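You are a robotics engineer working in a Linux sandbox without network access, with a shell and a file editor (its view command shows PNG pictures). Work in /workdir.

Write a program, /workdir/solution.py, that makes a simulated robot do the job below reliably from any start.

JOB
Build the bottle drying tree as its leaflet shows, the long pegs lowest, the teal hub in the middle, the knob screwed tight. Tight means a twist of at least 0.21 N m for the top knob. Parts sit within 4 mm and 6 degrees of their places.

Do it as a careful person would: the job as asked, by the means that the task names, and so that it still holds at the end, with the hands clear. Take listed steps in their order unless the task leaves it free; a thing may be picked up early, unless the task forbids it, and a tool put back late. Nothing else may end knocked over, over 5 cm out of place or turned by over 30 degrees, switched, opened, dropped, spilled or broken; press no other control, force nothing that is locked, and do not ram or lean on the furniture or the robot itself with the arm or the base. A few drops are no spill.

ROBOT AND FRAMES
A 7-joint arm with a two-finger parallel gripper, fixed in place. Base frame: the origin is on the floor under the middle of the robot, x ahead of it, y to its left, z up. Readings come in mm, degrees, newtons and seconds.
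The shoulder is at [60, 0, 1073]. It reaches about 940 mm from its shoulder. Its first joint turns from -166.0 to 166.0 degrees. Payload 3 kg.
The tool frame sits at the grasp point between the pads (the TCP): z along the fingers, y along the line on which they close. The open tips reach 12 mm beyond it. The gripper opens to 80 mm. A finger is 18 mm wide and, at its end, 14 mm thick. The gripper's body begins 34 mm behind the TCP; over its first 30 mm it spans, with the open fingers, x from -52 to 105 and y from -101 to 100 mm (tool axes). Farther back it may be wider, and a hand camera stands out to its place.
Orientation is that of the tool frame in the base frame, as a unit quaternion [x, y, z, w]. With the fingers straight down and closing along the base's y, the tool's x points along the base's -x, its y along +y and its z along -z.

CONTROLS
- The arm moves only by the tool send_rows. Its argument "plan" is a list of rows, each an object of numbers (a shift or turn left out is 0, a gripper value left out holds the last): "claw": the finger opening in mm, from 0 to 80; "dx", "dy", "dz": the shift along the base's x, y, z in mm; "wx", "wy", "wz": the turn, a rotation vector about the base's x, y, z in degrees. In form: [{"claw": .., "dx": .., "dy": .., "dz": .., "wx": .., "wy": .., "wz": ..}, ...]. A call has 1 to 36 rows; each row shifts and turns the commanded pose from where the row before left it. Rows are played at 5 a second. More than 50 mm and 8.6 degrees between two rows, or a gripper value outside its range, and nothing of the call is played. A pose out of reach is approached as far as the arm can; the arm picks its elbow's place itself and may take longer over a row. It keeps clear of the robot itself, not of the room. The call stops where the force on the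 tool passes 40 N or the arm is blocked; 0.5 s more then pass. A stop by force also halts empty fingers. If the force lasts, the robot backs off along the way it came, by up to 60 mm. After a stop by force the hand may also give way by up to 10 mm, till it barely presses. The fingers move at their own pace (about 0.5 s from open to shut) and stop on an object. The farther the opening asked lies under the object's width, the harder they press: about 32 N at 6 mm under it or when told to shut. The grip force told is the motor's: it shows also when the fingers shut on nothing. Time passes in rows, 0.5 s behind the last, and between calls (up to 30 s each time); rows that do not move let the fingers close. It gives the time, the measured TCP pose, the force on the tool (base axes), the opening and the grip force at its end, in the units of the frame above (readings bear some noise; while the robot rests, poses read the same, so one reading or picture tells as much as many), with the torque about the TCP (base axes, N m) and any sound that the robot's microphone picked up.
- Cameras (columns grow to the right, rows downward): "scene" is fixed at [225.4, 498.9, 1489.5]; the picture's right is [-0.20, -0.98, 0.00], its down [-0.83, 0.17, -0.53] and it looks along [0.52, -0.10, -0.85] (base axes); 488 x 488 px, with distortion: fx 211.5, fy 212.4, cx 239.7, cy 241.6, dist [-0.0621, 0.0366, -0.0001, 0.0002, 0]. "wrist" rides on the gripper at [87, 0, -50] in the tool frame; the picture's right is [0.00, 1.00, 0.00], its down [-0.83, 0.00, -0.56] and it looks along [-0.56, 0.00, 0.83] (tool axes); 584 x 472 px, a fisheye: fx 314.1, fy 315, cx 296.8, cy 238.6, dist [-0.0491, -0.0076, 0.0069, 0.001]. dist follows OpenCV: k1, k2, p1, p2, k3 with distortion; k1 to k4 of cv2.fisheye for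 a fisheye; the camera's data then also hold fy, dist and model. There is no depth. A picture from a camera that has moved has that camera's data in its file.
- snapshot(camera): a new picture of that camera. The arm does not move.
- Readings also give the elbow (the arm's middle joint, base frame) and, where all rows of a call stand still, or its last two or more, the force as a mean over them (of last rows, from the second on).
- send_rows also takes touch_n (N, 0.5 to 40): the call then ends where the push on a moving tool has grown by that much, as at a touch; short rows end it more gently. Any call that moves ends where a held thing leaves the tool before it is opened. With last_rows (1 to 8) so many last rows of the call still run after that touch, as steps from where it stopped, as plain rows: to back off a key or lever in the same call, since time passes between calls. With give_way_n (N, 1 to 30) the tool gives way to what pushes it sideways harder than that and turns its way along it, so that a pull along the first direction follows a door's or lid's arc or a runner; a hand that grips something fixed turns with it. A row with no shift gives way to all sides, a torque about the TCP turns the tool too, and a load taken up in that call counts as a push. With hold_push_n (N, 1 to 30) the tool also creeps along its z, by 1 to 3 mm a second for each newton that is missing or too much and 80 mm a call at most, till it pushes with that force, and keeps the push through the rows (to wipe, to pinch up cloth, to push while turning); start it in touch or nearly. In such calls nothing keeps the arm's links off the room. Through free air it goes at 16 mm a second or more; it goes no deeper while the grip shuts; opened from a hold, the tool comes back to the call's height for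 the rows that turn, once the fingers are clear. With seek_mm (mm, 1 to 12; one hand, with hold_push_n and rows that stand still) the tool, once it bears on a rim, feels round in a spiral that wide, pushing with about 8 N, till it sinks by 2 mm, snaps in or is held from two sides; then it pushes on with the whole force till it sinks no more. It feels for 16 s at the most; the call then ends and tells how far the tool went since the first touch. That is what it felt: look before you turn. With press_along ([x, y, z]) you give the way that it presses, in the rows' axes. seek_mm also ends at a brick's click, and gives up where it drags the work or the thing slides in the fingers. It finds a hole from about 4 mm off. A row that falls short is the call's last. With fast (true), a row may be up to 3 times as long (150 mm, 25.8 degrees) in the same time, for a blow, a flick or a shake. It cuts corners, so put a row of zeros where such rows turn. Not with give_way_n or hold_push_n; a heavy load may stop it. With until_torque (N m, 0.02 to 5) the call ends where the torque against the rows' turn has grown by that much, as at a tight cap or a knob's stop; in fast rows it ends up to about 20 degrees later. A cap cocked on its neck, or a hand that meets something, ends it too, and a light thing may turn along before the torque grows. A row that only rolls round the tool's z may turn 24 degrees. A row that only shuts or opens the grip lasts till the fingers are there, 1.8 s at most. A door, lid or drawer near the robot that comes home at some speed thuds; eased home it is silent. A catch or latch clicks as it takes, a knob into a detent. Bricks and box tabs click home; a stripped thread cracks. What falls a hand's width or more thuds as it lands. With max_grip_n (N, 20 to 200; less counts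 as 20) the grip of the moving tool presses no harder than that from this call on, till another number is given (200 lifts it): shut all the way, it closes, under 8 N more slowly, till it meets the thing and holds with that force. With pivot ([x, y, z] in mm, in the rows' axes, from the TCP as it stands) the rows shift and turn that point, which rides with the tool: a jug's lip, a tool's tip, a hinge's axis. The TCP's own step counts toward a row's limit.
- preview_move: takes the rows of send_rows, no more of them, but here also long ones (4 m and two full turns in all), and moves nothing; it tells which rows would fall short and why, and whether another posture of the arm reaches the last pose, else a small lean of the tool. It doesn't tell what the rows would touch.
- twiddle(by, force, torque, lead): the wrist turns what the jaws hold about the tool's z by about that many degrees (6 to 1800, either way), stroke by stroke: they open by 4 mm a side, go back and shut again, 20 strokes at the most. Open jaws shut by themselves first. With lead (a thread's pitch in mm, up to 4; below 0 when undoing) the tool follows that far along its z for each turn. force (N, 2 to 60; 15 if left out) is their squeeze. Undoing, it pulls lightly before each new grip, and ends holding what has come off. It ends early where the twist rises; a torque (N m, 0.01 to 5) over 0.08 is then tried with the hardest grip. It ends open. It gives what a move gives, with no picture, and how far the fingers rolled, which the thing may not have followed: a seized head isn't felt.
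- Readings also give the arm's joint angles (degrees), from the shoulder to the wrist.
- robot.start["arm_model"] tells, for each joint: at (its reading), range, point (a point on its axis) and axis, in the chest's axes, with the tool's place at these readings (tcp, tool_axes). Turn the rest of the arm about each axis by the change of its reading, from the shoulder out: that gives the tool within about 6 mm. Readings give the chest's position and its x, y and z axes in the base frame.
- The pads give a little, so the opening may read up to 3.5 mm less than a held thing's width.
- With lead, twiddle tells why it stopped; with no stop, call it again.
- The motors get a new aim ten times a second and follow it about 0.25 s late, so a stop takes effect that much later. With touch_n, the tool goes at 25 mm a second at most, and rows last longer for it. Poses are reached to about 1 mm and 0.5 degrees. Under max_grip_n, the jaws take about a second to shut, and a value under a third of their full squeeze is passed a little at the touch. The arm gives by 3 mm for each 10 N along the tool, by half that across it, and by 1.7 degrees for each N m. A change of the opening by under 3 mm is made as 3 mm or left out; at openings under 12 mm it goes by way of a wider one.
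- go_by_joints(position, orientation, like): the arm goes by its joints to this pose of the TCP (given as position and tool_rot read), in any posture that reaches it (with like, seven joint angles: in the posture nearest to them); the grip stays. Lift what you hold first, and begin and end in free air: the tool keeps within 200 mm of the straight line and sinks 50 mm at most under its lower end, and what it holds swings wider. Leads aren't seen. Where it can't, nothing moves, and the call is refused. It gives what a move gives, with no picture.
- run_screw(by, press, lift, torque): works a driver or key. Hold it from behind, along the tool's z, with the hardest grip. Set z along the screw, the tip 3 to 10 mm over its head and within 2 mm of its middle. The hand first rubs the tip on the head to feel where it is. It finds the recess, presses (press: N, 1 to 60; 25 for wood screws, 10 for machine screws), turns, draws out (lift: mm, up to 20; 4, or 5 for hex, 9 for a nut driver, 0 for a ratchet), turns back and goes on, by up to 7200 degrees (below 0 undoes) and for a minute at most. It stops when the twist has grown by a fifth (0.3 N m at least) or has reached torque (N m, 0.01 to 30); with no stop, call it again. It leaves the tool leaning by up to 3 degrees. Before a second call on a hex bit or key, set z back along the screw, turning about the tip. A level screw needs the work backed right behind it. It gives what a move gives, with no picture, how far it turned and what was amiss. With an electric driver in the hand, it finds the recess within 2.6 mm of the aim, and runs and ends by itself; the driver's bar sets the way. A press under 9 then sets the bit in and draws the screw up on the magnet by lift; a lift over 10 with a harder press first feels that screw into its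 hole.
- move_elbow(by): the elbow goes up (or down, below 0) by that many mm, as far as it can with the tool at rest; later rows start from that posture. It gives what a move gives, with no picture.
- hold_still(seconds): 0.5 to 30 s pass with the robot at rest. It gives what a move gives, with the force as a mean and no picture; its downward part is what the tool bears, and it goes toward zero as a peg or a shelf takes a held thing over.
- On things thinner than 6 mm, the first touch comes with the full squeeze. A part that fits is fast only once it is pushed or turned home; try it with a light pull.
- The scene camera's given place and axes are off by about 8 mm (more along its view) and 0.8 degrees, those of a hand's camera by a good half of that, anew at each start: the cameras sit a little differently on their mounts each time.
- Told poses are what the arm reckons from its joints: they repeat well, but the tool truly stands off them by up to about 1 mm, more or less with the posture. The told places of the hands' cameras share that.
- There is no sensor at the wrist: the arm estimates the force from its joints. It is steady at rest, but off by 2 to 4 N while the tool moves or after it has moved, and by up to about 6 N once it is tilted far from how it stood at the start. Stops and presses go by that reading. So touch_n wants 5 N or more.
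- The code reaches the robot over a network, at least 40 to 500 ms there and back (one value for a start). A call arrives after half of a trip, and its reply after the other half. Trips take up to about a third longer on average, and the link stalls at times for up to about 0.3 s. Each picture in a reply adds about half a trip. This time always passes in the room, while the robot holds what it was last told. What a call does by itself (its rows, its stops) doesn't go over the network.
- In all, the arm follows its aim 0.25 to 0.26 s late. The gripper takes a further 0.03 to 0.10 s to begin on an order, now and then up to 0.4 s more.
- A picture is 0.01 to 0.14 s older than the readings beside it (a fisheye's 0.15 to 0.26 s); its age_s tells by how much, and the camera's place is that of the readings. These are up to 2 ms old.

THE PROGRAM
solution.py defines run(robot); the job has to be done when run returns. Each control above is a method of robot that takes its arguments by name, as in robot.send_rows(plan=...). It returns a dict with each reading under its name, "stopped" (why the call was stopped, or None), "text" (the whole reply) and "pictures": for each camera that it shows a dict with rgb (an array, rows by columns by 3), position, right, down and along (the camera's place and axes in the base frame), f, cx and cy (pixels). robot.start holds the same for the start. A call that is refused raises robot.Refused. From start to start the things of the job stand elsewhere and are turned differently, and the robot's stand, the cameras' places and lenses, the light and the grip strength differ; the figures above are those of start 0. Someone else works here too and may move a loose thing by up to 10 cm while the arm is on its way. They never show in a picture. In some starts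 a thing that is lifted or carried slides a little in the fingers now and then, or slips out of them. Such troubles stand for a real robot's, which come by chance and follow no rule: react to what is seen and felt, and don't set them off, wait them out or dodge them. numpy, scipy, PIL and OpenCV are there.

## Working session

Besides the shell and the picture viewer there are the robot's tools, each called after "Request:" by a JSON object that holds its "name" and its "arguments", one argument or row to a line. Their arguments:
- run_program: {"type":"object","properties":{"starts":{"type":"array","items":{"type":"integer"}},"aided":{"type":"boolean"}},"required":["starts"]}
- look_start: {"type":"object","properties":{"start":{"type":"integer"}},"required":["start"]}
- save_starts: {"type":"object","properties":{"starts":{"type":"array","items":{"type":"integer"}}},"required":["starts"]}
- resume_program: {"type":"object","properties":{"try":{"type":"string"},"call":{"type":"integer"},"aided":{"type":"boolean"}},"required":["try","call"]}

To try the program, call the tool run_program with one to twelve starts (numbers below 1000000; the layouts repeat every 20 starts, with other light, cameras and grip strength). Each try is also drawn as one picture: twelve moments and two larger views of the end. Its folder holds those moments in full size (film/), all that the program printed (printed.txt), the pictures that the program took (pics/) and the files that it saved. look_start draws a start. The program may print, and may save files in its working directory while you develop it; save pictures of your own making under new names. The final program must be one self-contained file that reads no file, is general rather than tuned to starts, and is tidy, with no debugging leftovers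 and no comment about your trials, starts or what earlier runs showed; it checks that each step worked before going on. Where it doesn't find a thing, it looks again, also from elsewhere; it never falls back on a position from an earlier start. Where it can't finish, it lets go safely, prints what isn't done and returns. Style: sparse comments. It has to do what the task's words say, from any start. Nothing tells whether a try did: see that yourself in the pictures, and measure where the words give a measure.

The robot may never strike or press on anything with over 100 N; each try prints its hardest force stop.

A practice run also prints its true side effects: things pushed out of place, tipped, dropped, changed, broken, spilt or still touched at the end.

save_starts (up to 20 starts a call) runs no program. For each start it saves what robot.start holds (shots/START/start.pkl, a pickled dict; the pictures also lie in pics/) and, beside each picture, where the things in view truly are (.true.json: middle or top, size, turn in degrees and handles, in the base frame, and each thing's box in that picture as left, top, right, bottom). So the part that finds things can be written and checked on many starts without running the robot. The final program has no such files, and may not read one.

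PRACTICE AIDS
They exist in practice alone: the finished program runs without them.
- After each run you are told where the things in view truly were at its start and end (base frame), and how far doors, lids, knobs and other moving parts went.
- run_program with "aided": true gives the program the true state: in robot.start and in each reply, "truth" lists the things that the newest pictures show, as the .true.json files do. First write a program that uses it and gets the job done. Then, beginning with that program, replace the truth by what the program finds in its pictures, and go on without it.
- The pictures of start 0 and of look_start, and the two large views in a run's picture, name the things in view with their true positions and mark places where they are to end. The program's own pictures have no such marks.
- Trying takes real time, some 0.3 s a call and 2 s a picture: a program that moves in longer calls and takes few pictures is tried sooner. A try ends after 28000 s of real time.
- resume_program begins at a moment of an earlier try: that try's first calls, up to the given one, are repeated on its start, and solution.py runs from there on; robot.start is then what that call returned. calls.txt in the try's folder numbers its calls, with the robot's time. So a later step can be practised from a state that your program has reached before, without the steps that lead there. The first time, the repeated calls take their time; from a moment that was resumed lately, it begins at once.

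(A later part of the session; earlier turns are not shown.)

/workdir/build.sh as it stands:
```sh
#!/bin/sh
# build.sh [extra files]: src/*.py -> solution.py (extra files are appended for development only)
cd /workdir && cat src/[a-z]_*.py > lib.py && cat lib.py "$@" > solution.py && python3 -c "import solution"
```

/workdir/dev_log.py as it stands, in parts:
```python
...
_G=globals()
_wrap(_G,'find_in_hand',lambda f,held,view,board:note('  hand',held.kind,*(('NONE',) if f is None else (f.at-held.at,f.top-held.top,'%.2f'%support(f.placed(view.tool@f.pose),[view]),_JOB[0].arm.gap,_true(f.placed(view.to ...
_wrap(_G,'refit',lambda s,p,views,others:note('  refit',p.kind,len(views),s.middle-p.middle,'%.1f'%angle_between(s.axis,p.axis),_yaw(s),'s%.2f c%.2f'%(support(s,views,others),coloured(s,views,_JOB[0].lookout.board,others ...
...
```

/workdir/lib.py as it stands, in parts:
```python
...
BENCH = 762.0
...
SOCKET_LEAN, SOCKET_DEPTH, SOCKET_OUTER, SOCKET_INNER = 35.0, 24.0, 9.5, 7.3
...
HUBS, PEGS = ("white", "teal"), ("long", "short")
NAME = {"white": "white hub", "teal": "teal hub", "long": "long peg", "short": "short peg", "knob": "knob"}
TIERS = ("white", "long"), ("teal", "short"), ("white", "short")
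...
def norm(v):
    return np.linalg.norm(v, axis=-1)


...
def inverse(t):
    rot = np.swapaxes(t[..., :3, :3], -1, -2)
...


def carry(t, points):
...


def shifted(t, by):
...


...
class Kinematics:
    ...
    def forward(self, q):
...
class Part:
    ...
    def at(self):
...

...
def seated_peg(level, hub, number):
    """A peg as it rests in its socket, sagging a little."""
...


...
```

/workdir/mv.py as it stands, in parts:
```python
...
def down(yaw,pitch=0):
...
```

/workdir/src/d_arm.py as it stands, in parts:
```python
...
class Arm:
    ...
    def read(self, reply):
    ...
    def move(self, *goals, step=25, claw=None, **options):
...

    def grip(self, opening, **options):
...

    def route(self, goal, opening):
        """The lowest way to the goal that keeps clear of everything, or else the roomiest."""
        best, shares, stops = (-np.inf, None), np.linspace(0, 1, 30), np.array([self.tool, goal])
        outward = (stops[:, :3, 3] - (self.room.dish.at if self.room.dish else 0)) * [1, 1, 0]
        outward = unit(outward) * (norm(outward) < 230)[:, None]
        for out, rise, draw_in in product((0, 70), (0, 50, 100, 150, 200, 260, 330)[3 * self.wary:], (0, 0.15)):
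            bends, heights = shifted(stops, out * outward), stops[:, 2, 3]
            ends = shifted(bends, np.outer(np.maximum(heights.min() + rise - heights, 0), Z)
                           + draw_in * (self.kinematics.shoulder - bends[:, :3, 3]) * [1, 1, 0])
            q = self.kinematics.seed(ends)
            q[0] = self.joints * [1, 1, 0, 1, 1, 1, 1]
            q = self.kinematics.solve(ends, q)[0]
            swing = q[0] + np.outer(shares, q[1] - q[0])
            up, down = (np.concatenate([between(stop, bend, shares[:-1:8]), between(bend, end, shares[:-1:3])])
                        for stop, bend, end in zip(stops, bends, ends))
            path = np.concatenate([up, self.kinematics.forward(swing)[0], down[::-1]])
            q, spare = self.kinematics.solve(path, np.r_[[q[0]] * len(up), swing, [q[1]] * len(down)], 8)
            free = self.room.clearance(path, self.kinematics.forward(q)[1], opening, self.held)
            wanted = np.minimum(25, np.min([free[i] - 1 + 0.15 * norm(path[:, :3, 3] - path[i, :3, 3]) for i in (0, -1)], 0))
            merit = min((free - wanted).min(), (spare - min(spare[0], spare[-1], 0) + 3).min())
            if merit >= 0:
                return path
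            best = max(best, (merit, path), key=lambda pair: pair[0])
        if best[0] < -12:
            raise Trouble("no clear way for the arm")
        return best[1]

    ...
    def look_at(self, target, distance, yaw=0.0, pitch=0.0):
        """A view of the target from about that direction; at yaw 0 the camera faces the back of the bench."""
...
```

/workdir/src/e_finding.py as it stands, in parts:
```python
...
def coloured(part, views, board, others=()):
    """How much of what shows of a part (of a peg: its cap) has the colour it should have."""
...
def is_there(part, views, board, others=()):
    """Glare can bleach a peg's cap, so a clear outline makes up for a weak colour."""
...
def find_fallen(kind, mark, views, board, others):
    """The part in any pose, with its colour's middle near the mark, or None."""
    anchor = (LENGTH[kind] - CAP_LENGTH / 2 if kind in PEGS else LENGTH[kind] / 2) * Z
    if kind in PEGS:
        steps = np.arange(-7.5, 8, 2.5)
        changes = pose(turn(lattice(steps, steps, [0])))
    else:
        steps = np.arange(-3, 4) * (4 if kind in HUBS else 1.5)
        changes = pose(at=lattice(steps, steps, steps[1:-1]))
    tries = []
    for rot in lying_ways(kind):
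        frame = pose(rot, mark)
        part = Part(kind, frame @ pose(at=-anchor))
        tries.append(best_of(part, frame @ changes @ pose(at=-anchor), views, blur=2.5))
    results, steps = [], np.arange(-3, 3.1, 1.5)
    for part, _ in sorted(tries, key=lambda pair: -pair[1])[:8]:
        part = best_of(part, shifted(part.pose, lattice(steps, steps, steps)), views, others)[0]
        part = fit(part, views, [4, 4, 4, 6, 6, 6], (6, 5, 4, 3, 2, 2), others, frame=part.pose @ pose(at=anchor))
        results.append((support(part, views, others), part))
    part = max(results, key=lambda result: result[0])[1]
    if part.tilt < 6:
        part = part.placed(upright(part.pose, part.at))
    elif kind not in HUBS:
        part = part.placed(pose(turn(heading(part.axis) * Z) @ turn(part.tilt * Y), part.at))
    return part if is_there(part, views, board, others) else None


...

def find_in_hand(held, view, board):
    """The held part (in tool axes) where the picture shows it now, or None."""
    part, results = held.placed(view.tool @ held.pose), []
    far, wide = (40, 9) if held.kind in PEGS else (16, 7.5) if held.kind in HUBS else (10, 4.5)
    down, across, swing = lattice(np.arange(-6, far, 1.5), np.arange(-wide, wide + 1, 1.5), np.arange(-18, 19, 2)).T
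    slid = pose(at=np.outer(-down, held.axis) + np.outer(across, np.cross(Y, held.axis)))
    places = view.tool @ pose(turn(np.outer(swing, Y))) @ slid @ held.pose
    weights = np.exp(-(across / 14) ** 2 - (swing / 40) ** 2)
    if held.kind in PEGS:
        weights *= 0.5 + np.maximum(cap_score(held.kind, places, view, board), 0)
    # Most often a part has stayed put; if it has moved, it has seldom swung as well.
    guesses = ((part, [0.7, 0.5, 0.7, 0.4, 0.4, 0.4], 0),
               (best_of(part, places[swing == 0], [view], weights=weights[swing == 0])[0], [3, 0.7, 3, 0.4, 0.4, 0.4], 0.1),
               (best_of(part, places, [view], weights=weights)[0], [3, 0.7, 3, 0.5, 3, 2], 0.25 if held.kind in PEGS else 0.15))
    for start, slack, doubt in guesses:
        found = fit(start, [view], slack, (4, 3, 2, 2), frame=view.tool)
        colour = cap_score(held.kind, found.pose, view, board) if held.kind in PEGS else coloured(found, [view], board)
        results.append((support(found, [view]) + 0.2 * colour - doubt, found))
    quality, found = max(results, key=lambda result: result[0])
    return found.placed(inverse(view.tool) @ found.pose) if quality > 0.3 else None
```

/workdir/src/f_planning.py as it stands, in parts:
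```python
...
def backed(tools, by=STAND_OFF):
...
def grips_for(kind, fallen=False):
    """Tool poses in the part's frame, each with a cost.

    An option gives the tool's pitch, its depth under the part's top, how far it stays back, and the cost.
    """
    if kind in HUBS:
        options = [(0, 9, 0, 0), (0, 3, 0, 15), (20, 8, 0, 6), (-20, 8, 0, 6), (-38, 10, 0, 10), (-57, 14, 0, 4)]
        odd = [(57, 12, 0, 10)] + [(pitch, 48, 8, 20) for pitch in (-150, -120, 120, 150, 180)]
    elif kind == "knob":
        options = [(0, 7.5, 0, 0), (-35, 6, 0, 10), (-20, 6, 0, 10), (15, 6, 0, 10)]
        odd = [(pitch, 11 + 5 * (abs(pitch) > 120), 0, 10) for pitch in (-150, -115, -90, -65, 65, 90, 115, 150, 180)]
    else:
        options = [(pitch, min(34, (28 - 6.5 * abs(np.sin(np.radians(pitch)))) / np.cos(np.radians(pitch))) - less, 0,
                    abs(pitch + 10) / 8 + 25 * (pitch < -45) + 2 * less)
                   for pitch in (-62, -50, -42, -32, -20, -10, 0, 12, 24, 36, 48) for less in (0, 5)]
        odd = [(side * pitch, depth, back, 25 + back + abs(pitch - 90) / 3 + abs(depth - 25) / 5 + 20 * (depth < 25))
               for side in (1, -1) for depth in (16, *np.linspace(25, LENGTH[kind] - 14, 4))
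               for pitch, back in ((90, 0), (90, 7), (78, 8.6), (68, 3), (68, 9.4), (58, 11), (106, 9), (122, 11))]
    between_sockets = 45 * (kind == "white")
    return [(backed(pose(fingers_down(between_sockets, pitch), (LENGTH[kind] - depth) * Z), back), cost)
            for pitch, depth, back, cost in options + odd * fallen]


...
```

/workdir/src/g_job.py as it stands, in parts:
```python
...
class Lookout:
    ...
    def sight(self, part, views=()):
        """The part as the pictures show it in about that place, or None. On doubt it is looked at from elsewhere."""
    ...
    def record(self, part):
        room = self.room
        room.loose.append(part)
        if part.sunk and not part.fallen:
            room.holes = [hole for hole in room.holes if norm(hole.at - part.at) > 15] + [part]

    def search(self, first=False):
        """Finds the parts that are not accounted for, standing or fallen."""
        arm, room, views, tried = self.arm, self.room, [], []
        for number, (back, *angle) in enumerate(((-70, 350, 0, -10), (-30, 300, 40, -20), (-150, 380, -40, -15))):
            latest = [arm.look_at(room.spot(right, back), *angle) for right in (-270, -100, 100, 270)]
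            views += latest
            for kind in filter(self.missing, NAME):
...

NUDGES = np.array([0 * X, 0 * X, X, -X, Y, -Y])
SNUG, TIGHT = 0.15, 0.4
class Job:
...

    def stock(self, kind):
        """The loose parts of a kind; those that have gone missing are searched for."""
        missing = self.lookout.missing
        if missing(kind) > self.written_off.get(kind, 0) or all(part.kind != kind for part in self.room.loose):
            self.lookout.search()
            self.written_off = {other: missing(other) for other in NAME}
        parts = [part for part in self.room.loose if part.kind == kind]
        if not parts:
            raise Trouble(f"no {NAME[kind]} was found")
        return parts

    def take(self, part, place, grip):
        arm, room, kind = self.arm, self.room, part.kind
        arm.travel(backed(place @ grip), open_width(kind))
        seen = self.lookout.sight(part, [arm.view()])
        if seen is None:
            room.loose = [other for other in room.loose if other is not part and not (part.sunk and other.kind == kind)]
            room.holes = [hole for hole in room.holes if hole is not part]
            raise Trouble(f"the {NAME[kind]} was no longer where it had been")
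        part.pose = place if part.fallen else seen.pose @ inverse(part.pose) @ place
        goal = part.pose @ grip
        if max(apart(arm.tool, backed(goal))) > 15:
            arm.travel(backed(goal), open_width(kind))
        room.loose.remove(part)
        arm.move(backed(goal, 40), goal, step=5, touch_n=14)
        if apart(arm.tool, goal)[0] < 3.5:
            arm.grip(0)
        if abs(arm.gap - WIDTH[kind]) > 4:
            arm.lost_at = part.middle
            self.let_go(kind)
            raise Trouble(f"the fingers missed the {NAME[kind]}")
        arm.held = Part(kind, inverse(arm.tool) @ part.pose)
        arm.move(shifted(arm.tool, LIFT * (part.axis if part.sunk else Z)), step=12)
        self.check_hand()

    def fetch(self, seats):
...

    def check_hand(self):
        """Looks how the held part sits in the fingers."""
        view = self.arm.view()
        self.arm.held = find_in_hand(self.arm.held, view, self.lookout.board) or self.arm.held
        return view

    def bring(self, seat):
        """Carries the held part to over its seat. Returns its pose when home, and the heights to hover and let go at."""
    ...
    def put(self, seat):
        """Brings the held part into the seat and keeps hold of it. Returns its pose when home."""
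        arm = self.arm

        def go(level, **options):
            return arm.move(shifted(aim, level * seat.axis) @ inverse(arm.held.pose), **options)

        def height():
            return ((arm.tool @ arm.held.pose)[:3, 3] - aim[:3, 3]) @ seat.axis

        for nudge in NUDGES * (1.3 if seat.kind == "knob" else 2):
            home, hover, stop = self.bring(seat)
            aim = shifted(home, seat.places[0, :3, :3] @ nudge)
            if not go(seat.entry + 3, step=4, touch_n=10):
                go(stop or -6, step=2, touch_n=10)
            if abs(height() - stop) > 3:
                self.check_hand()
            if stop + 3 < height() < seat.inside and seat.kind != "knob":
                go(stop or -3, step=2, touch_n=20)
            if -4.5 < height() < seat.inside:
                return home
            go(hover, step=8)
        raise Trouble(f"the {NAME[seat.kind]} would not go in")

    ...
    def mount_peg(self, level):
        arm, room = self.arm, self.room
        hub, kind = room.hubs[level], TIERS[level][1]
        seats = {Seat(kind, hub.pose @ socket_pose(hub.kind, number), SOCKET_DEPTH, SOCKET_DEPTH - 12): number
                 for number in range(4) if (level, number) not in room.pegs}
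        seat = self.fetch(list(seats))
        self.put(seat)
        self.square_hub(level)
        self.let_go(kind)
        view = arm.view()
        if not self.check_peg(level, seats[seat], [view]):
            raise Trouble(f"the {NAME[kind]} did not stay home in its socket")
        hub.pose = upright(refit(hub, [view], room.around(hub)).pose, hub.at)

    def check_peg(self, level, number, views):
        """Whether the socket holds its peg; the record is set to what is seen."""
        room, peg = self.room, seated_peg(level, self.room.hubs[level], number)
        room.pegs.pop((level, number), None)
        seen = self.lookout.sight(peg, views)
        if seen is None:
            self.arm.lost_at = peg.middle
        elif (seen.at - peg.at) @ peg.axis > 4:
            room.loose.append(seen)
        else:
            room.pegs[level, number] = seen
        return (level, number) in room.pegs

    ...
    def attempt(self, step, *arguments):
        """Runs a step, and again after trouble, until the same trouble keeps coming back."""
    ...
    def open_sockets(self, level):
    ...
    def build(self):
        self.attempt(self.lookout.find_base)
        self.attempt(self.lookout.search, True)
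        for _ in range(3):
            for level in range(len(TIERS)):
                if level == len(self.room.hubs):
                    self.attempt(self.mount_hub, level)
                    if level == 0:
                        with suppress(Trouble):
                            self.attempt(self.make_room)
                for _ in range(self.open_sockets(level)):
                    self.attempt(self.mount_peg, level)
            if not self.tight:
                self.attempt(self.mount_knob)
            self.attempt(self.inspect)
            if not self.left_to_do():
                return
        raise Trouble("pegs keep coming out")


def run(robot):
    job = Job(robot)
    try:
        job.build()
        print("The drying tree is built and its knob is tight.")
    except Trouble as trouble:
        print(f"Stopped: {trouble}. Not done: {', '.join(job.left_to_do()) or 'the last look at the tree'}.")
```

```bash
cd /workdir; python3 - <<'E'
def sub(p,*pairs):
    s=open(p).read()
    for a,b in zip(pairs[::2],pairs[1::2]):
        assert s.count(a)==1,(p,a,s.count(a));s=s.replace(a,b)
    open(p,'w').write(s)
sub('src/e_finding.py',
'def find_in_hand(held, view, board):\n    """The held part (in tool axes) where the picture shows it now, or None."""',
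'def find_in_hand(held, view, board, may_swing):\n    """The held part (in tool axes) where the picture shows it now, or None."""',
'''    # Most often a part has stayed put; if it has moved, it has seldom swung as well.
''','''    # Most often a part has stayed put or slid; a swing is hard to tell from an edge behind the part's foot.
''',
'0.25 if held.kind in PEGS else 0.15))','0.08 if may_swing else 0.25))',
'''    return part if is_there(part, views, board, others) else None
''','''    plausible = part.lowest > BENCH - 17 and coloured(part, views, board, others) > 0.45
    return part if plausible and is_there(part, views, board, others) else None
''')
sub('src/f_planning.py',
'''        odd = [(side * pitch, depth, back, 25 + back + abs(pitch - 90) / 3 + abs(depth - 25) / 5 + 20 * (depth < 25))
''','''        odd = [(side * pitch, depth, back, 25 + back + abs(pitch - 90) / 3 + abs(depth - 25) / 5 + 50 * (depth < 25 or back > 10))
''')
sub('src/d_arm.py',
'''        for out, rise, draw_in in product((0, 70), (0, 50, 100, 150, 200, 260, 330)[3 * self.wary:], (0, 0.15)):
''','''        rises = (0, 50, 100, 150, 200, 260, 330)[3 * self.wary:]
        for out, rise, draw_in, straight in product((0, 70), rises, (0, 0.15), (True, False)[not self.held:]):
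''',
'''            path = np.concatenate([up, self.kinematics.forward(swing)[0], down[::-1]])
''','''            across = self.kinematics.forward(swing)[0]
            if straight:
                across[:, :3, 3] = np.linspace(*ends[:, :3, 3], len(shares))
            path = np.concatenate([up, across, down[::-1]])
''')
sub('src/g_job.py',
'NUDGES = np.array([0 * X, 0 * X, X, -X, Y, -Y])','NUDGES = np.array([[0, 0], [0, 0], [1, 0], [-1, 0], [0, 1], [0, -1], [2, 0], [-2, 0]])',
'''        for nudge in NUDGES * (1.3 if seat.kind == "knob" else 2):
            home, hover, stop = self.bring(seat)
            aim = shifted(home, seat.places[0, :3, :3] @ nudge)
''','''        for nudge in NUDGES * (1.3 if seat.kind == "knob" else 3.2):
            home, hover, stop = self.bring(seat)
            aim = shifted(home, nudge @ [np.cross(arm.tool[:3, 1], seat.axis), arm.tool[:3, 1]])
''',
'''step=12)
        self.check_hand()
''','''step=12)
        self.check_hand(part.fallen)
''',
'''    def check_hand(self):''','''    def check_hand(self, may_swing=False):''',
'find_in_hand(self.arm.held, view, self.lookout.board) or','find_in_hand(self.arm.held, view, self.lookout.board, may_swing) or',
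'''        seen = self.lookout.sight(peg, views)
        if seen is None:
''','''        seen = self.lookout.sight(peg, views)
        if seen and (seen.at - peg.at) @ peg.axis > 3:
            seen = self.lookout.sight(peg, views + [self.arm.look_at(peg.middle, 200, yaw, -10) for yaw in (-55, 55)])
        if seen is None:
''',
'''        room = self.room
        room.loose.append(part)
''','''        room = self.room
        for level, number in product(range(len(room.hubs)), range(4)):
            peg = seated_peg(level, room.hubs[level], number)
            off = carry(inverse(peg.pose), part.at[None])[0]
            if part.kind == peg.kind and norm(off[:2]) < 6 and off[2] < SOCKET_DEPTH and (level, number) not in room.pegs:
                part.sunk = SOCKET_DEPTH
                if off[2] < 4:
                    room.pegs[level, number] = part
                    return
        room.loose.append(part)
''',
'''    def stock(self, kind):
        """The loose parts of a kind; those that have gone missing are searched for."""
        missing = self.lookout.missing
        if missing(kind) > self.written_off.get(kind, 0) or all(part.kind != kind for part in self.room.loose):
            self.lookout.search()
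            self.written_off = {other: missing(other) for other in NAME}
        parts = [part for part in self.room.loose if part.kind == kind]
''','''    def look_for(self, kind):
        missing = self.lookout.missing
        if missing(kind) > self.written_off.get(kind, 0) or all(part.kind != kind for part in self.room.loose):
            self.lookout.search()
            self.written_off = {other: missing(other) for other in NAME}

    def stock(self, kind):
        """The loose parts of a kind; those that have gone missing are searched for."""
        self.look_for(kind)
        parts = [part for part in self.room.loose if part.kind == kind]
''',
'''        hub, kind = room.hubs[level], TIERS[level][1]
''','''        hub, kind = room.hubs[level], TIERS[level][1]
        self.look_for(kind)
        if not self.open_sockets(level):
            return
''',
'''                for _ in range(self.open_sockets(level)):
                    self.attempt(self.mount_peg, level)
''','''                while self.open_sockets(level):
                    self.attempt(self.mount_peg, level)
''',
'''    except Trouble as trouble:
        print(f"Stopped''','''    except Trouble as trouble:
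        job.stand_clear()
        print(f"Stopped''',
'''    # steps
''','''    def stand_clear(self):
        with suppress(Trouble, self.robot.Refused):
            self.arm.grip(min(self.arm.gap + 20, 80))
            self.arm.move(backed(self.arm.tool), shifted(backed(self.arm.tool), 80 * Z), step=8, touch_n=15)

    # steps
''')
sub('dev_log.py','lambda f,held,view,board:','lambda f,held,view,board,sw:')
E
./build.sh; cat fake.py | head -70; (python3 fake.py 0 1 2 3 4 5 > a.txt 2>&1 & python3 fake.py 6 7 11 13 17 19 > b.txt 2>&1; wait); tail -n 12 a.txt b.txt | cut -c1-200
```

```text
# kinematic stand-in for the robot: exercises planning and the job's logic without pictures
from dv import *
import lib
class Robot:
    class Refused(Exception): pass
    def __init__(s,i):
        s.start=pickle.load(open(f'shots/{i}/start.pkl','rb'));s.T={}
        for cam in ['scene','wrist']:
            for t in json.load(open(f'shots/{i}/pics/000_{cam}.true.json'))['things']: s.T[(t['name'],tuple(t['centre']))]=t
        s.tool=pose(Rotation.from_quat(s.start['tool_rot']).as_matrix(),s.start['position']);s.gap=80;s.q=np.array(s.start['joint angles']);s.rows=0;s.seat=None;s.kind=None
    def reply(s,stopped=None): return {'tool_rot':Rotation.from_matrix(s.tool[:3,:3]).as_quat(),'position':s.tool[:3,3].copy(),'finger_gap':s.gap,'joint angles':s.q,'stopped':stopped,'fingers rolled':50}
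    def send_rows(s,plan,**o):
        arm=s.job.arm;st=None
        for r in plan:
            d=np.array([r[k] for k in('dx','dy','dz')]);w=np.array([r[k] for k in('wx','wy','wz')]);assert norm(d)<50 and norm(w)<8.6,(d,w);s.rows+=1
            s.tool=pose(turn(w)@s.tool[:3,:3],s.tool[:3,3]+d)
            if 'claw' in r: s.gap=r['claw'] or WIDTH[s.kind]
            if 'touch_n' not in o: s.q=arm.kinematics.solve(s.tool[None],(s.q*[1,1,0,1,1,1,1])[None],4)[0][0]
            elif arm.held and s.seat:
                p=arm.held.placed(s.tool@arm.held.pose)
                h=p.lowest-BENCH if isinstance(s.seat,Rest) else (p.at-s.seat.places[0,:3,3])@s.seat.axis-7*(p.kind=='knob')
                if h<0: s.tool=shifted(s.tool,-h*s.seat.axis);st='touch';break
        s.q=arm.kinematics.solve(s.tool[None],(s.q*[1,1,0,1,1,1,1])[None],8)[0][0]
        return s.reply('torque' if 'until_torque' in o else st)
    def twiddle(s,**o): s.gap=46;s.tool=shifted(s.tool,-7*Z);return s.reply('twist')
def world(i):
    r=Robot(i);job=r.job=Job(r);room=job.room;L=job.lookout
    for t in r.T.values():
        k={'long peg':'long','short peg':'short','top knob':'knob'}.get(t['name']) or ('teal' if t['size'][0]<80 else 'white')
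        if t['name']!='drip dish': L.record(Part(k,shifted(spin(t['yaw']),np.r_[t['centre'][:2],762]),25*(k in PEGS)))
    room.dish=Part('dish',shifted(spin(45.),np.mean([p.at for p in room.loose if p.kind=='long'],0)+[237,-169,0]));room.back=unit([1,1,0]);room.origin=room.dish.at
    L.find_base=lambda:None;L.search=lambda *a:None;L.sight=lambda p,v=():p;L.drift=lambda v:0*Z;job.arm.view=lambda:None
    job.log=[];take,put=job.take,job.put
    def t(part,place,grip): r.kind=part.kind;r.seat=None;job.log.append('%s%.0f'%('' if part.kind in PEGS else '|'+part.kind[0],np.degrees(np.arctan2(-(grip[:3,:3].T@Z)[0],-(grip[:3,:3].T@Z)[2]))));take(part,place,grip)
    def p(seat):
        r.seat=seat;h=put(seat);z=((r.tool@job.arm.held.pose)-h)[2,3]
        job.log[-1]+=('>rest' if isinstance(seat,Rest) else '>rack' if h[2,3]<770 else '(%d)'%z if z>1 and seat.kind in HUBS else '');r.seat=None;return h
    job.take,job.put=t,p;eh=job.empty_hand
    def e(): job.log.append('TROUBLE:'+str(sys.exc_info()[1]));eh()
    job.empty_hand=e
    return job
lib.find_in_hand=lambda h,v,b:h;lib.refit=lambda p,v,o:p
if __name__=='__main__':
    ch=lib.choose
    for i in map(int,sys.argv[1:]):
        job=world(i);t0=time.time()
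        def c(arm,parts,seats):
            p=ch(arm,parts,seats)
            if arm.room.planned: job.log.append('[%s d%.0f %s]'%(seats[0].kind[0],norm(parts[0].at-arm.room.dish.at),p and '%d/%d'%(p[0],ways_to_take(arm,p[2],p[4])[2].min())))
            elif p and p[0]>55: job.log.append('c%d'%p[0])
            return p
        lib.choose=c
        try: job.build()
        except Trouble as e: job.log.append('FAIL '+str(e))
        print(i,'r%.0f'%norm((job.room.dish.at-job.arm.kinematics.shoulder)[:2]),' '.join(job.log),'rows',job.robot.rows,'t%.0f'%(time.time()-t0),flush=True)
==> a.txt <==
    self.take(*plan[2:])
    ~~~~~~~~~^^^^^^^^^^^
  File "/workdir/fake.py", line 34, in t
    def t(part,place,grip): r.kind=part.kind;r.seat=None;job.log.append('%s%.0f'%('' if part.kind in PEGS else '|'+part.kind[0],np.degrees(np.arctan2(-(grip[:3,:3].T@Z)[0],-(grip[:3,:3].T@Z)[2]))));ta
                                                                                                                                                                                                      ~~
  File "/workdir/lib.py", line 1301, in take
    self.check_hand(part.fallen)
    ~~~~~~~~~~~~~~~^^^^^^^^^^^^^
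  File "/workdir/lib.py", line 1325, in check_hand
    self.arm.held = find_in_hand(self.arm.held, view, self.lookout.board, may_swing) or self.arm.held
                    ~~~~~~~~~~~~^^^^^^^^^^^^^^^^^^^^^^^^^^^^^^^^^^^^^^^^^^^^^^^^^^^^
TypeError: <lambda>() takes 3 positional arguments but 4 were given

==> b.txt <==
    self.take(*plan[2:])
    ~~~~~~~~~^^^^^^^^^^^
  File "/workdir/fake.py", line 34, in t
    def t(part,place,grip): r.kind=part.kind;r.seat=None;job.log.append('%s%.0f'%('' if part.kind in PEGS else '|'+part.kind[0],np.degrees(np.arctan2(-(grip[:3,:3].T@Z)[0],-(grip[:3,:3].T@Z)[2]))));ta
                                                                                                                                                                                                      ~~
  File "/workdir/lib.py", line 1301, in take
    self.check_hand(part.fallen)
    ~~~~~~~~~~~~~~~^^^^^^^^^^^^^
  File "/workdir/lib.py", line 1325, in check_hand
    self.arm.held = find_in_hand(self.arm.held, view, self.lookout.board, may_swing) or self.arm.held
                    ~~~~~~~~~~~~^^^^^^^^^^^^^^^^^^^^^^^^^^^^^^^^^^^^^^^^^^^^^^^^^^^^
TypeError: <lambda>() takes 3 positional arguments but 4 were given
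```

```bash
cd /workdir; sed -i 's/lambda h,v,b:h/lambda h,v,b,s:h/' fake.py; (python3 fake.py 0 1 2 3 4 5 > a.txt 2>&1 & python3 fake.py 6 7 11 13 17 19 > b.txt 2>&1; wait); tail -n 12 a.txt b.txt | cut -c1-260
```

```text
==> a.txt <==
0 r713 c66 |w-57(51) [t d171 39/6] [w d176 35/22] [k d155 None] |k0>rest c60 -42 -32 0 -10 |t-57(39) 36 36 -20 0 |w0(3) -42 -32 -10 -10 |k0 rows 1904 t66
1 r681 c66 |w-57(51) [t d229 41/3] [w d176 31/18] [k d138 None] |k0>rest -42 -42 12 -10 |t-20(54) -32 12 -20 -10 |w0(3) -42 -20 -32 -10 |k0 rows 1802 t68
2 r622 c64 |w-57(51) [t d177 40/9] [w d176 32/19] [k d126 None] |k0>rest -42 -42 -10 -10 |t-57(39) -10 -20 -10 -10 |w0(3) -32 -32 -10 -10 |k0 rows 1789 t69
3 r563 c72 |w-57(51) [t d164 37/7] [w d176 39/26] [k d161 54/49] |k-20>rest -32 -42 -10 -10 |t-57(38) -10 -10 -10 -10 |w0(2) -32 -20 -10 -10 |k0 rows 1800 t65
4 r613 c70 |w-57(51) [t d362 57/23] [w d175 33/20] [k d173 None] |k0>rest 36 -42 -10 -10 c57 |t0(56) -10 -10 -20 -10 |w0(3) -32 -32 -10 -10 |k0 rows 1854 t63
5 r584 c63 |w-57(51) [t d177 42/13] [w d176 35/22] [k d160 58/53] |k-20>rest -32 -42 -10 -10 |t-57(39) -20 -20 -10 -10 |w0(3) -32 -32 -10 -20 |k0 rows 1821 t66

==> b.txt <==
6 r729 c63 |w-57(51) [t d322 43/6] [w d176 40/27] [k d164 None] |k0>rest c76 48 -32 12 -20 |t-57(39) 36 36 -10 0 |w-20(3) -42 -20 -20 -20 |k0 rows 1890 t65
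7 r523 c65 |w-57(51) [t d214 49/10] [w d174 None] |w-20>rest [k d161 63/57] |k-20>rest -32 24 -10 -10 |t-20(54) -20 -10 -20 -10 |w-38(3) -32 -20 -20 -20 |k0 rows 1864 t72
11 r715 c60 |w-57(51) [t d190 41/8] [w d176 32/19] [k d160 None] |k-20>rest c63 -42 -32 -10 -10 |t0(56) -32 36 -20 0 |w0(3) -42 -32 -10 -10 |k0 rows 1942 t64
13 r622 c66 |w-57(51) [t d299 67/34] [w d176 33/20] [k d132 None] |k0>rest -42 -42 -10 -10 c68 |t0(57) -20 -20 -10 -10 |w0(2) -32 -32 -10 -10 |k0 rows 1806 t64
17 r663 c64 |w-57(51) [t d162 40/2] [w d176 33/20] [k d158 None] |k0>rest -42 -42 -10 -10 |t-20(54) -20 24 -10 -10 |w0(3) -42 -32 -10 -10 |k0 rows 1783 t62
19 r515 c70 |w-57(51) [t d249 49/7] [w d175 35/22] [k d150 None] c93 |k-20>rest -32 24 -10 -10 |t-38(51) -10 -10 -10 -10 |w-20(3) -42 -20 -20 -20 |k0 rows 1807 t67
```

```bash
cd /workdir; ./build.sh dev_log.py; df -h /workdir | tail -1; du -sh runs; cat nt.sh
```

```text
/dev/vda        252G  6.7G   75G   9% /
5.2G	runs
#!/bin/sh
# nt.sh RUN_start : short notes
sed -e 's/stopped in row \([0-9]*\): the force on the tool changed by as much as was asked; the commanded pose now lies on the row.s line, as far along as the tool got/TOUCH\1/' -e 's/  */ /g' /workdir/runs/$1/notes.txt | cut -c1-${2:-230}
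```

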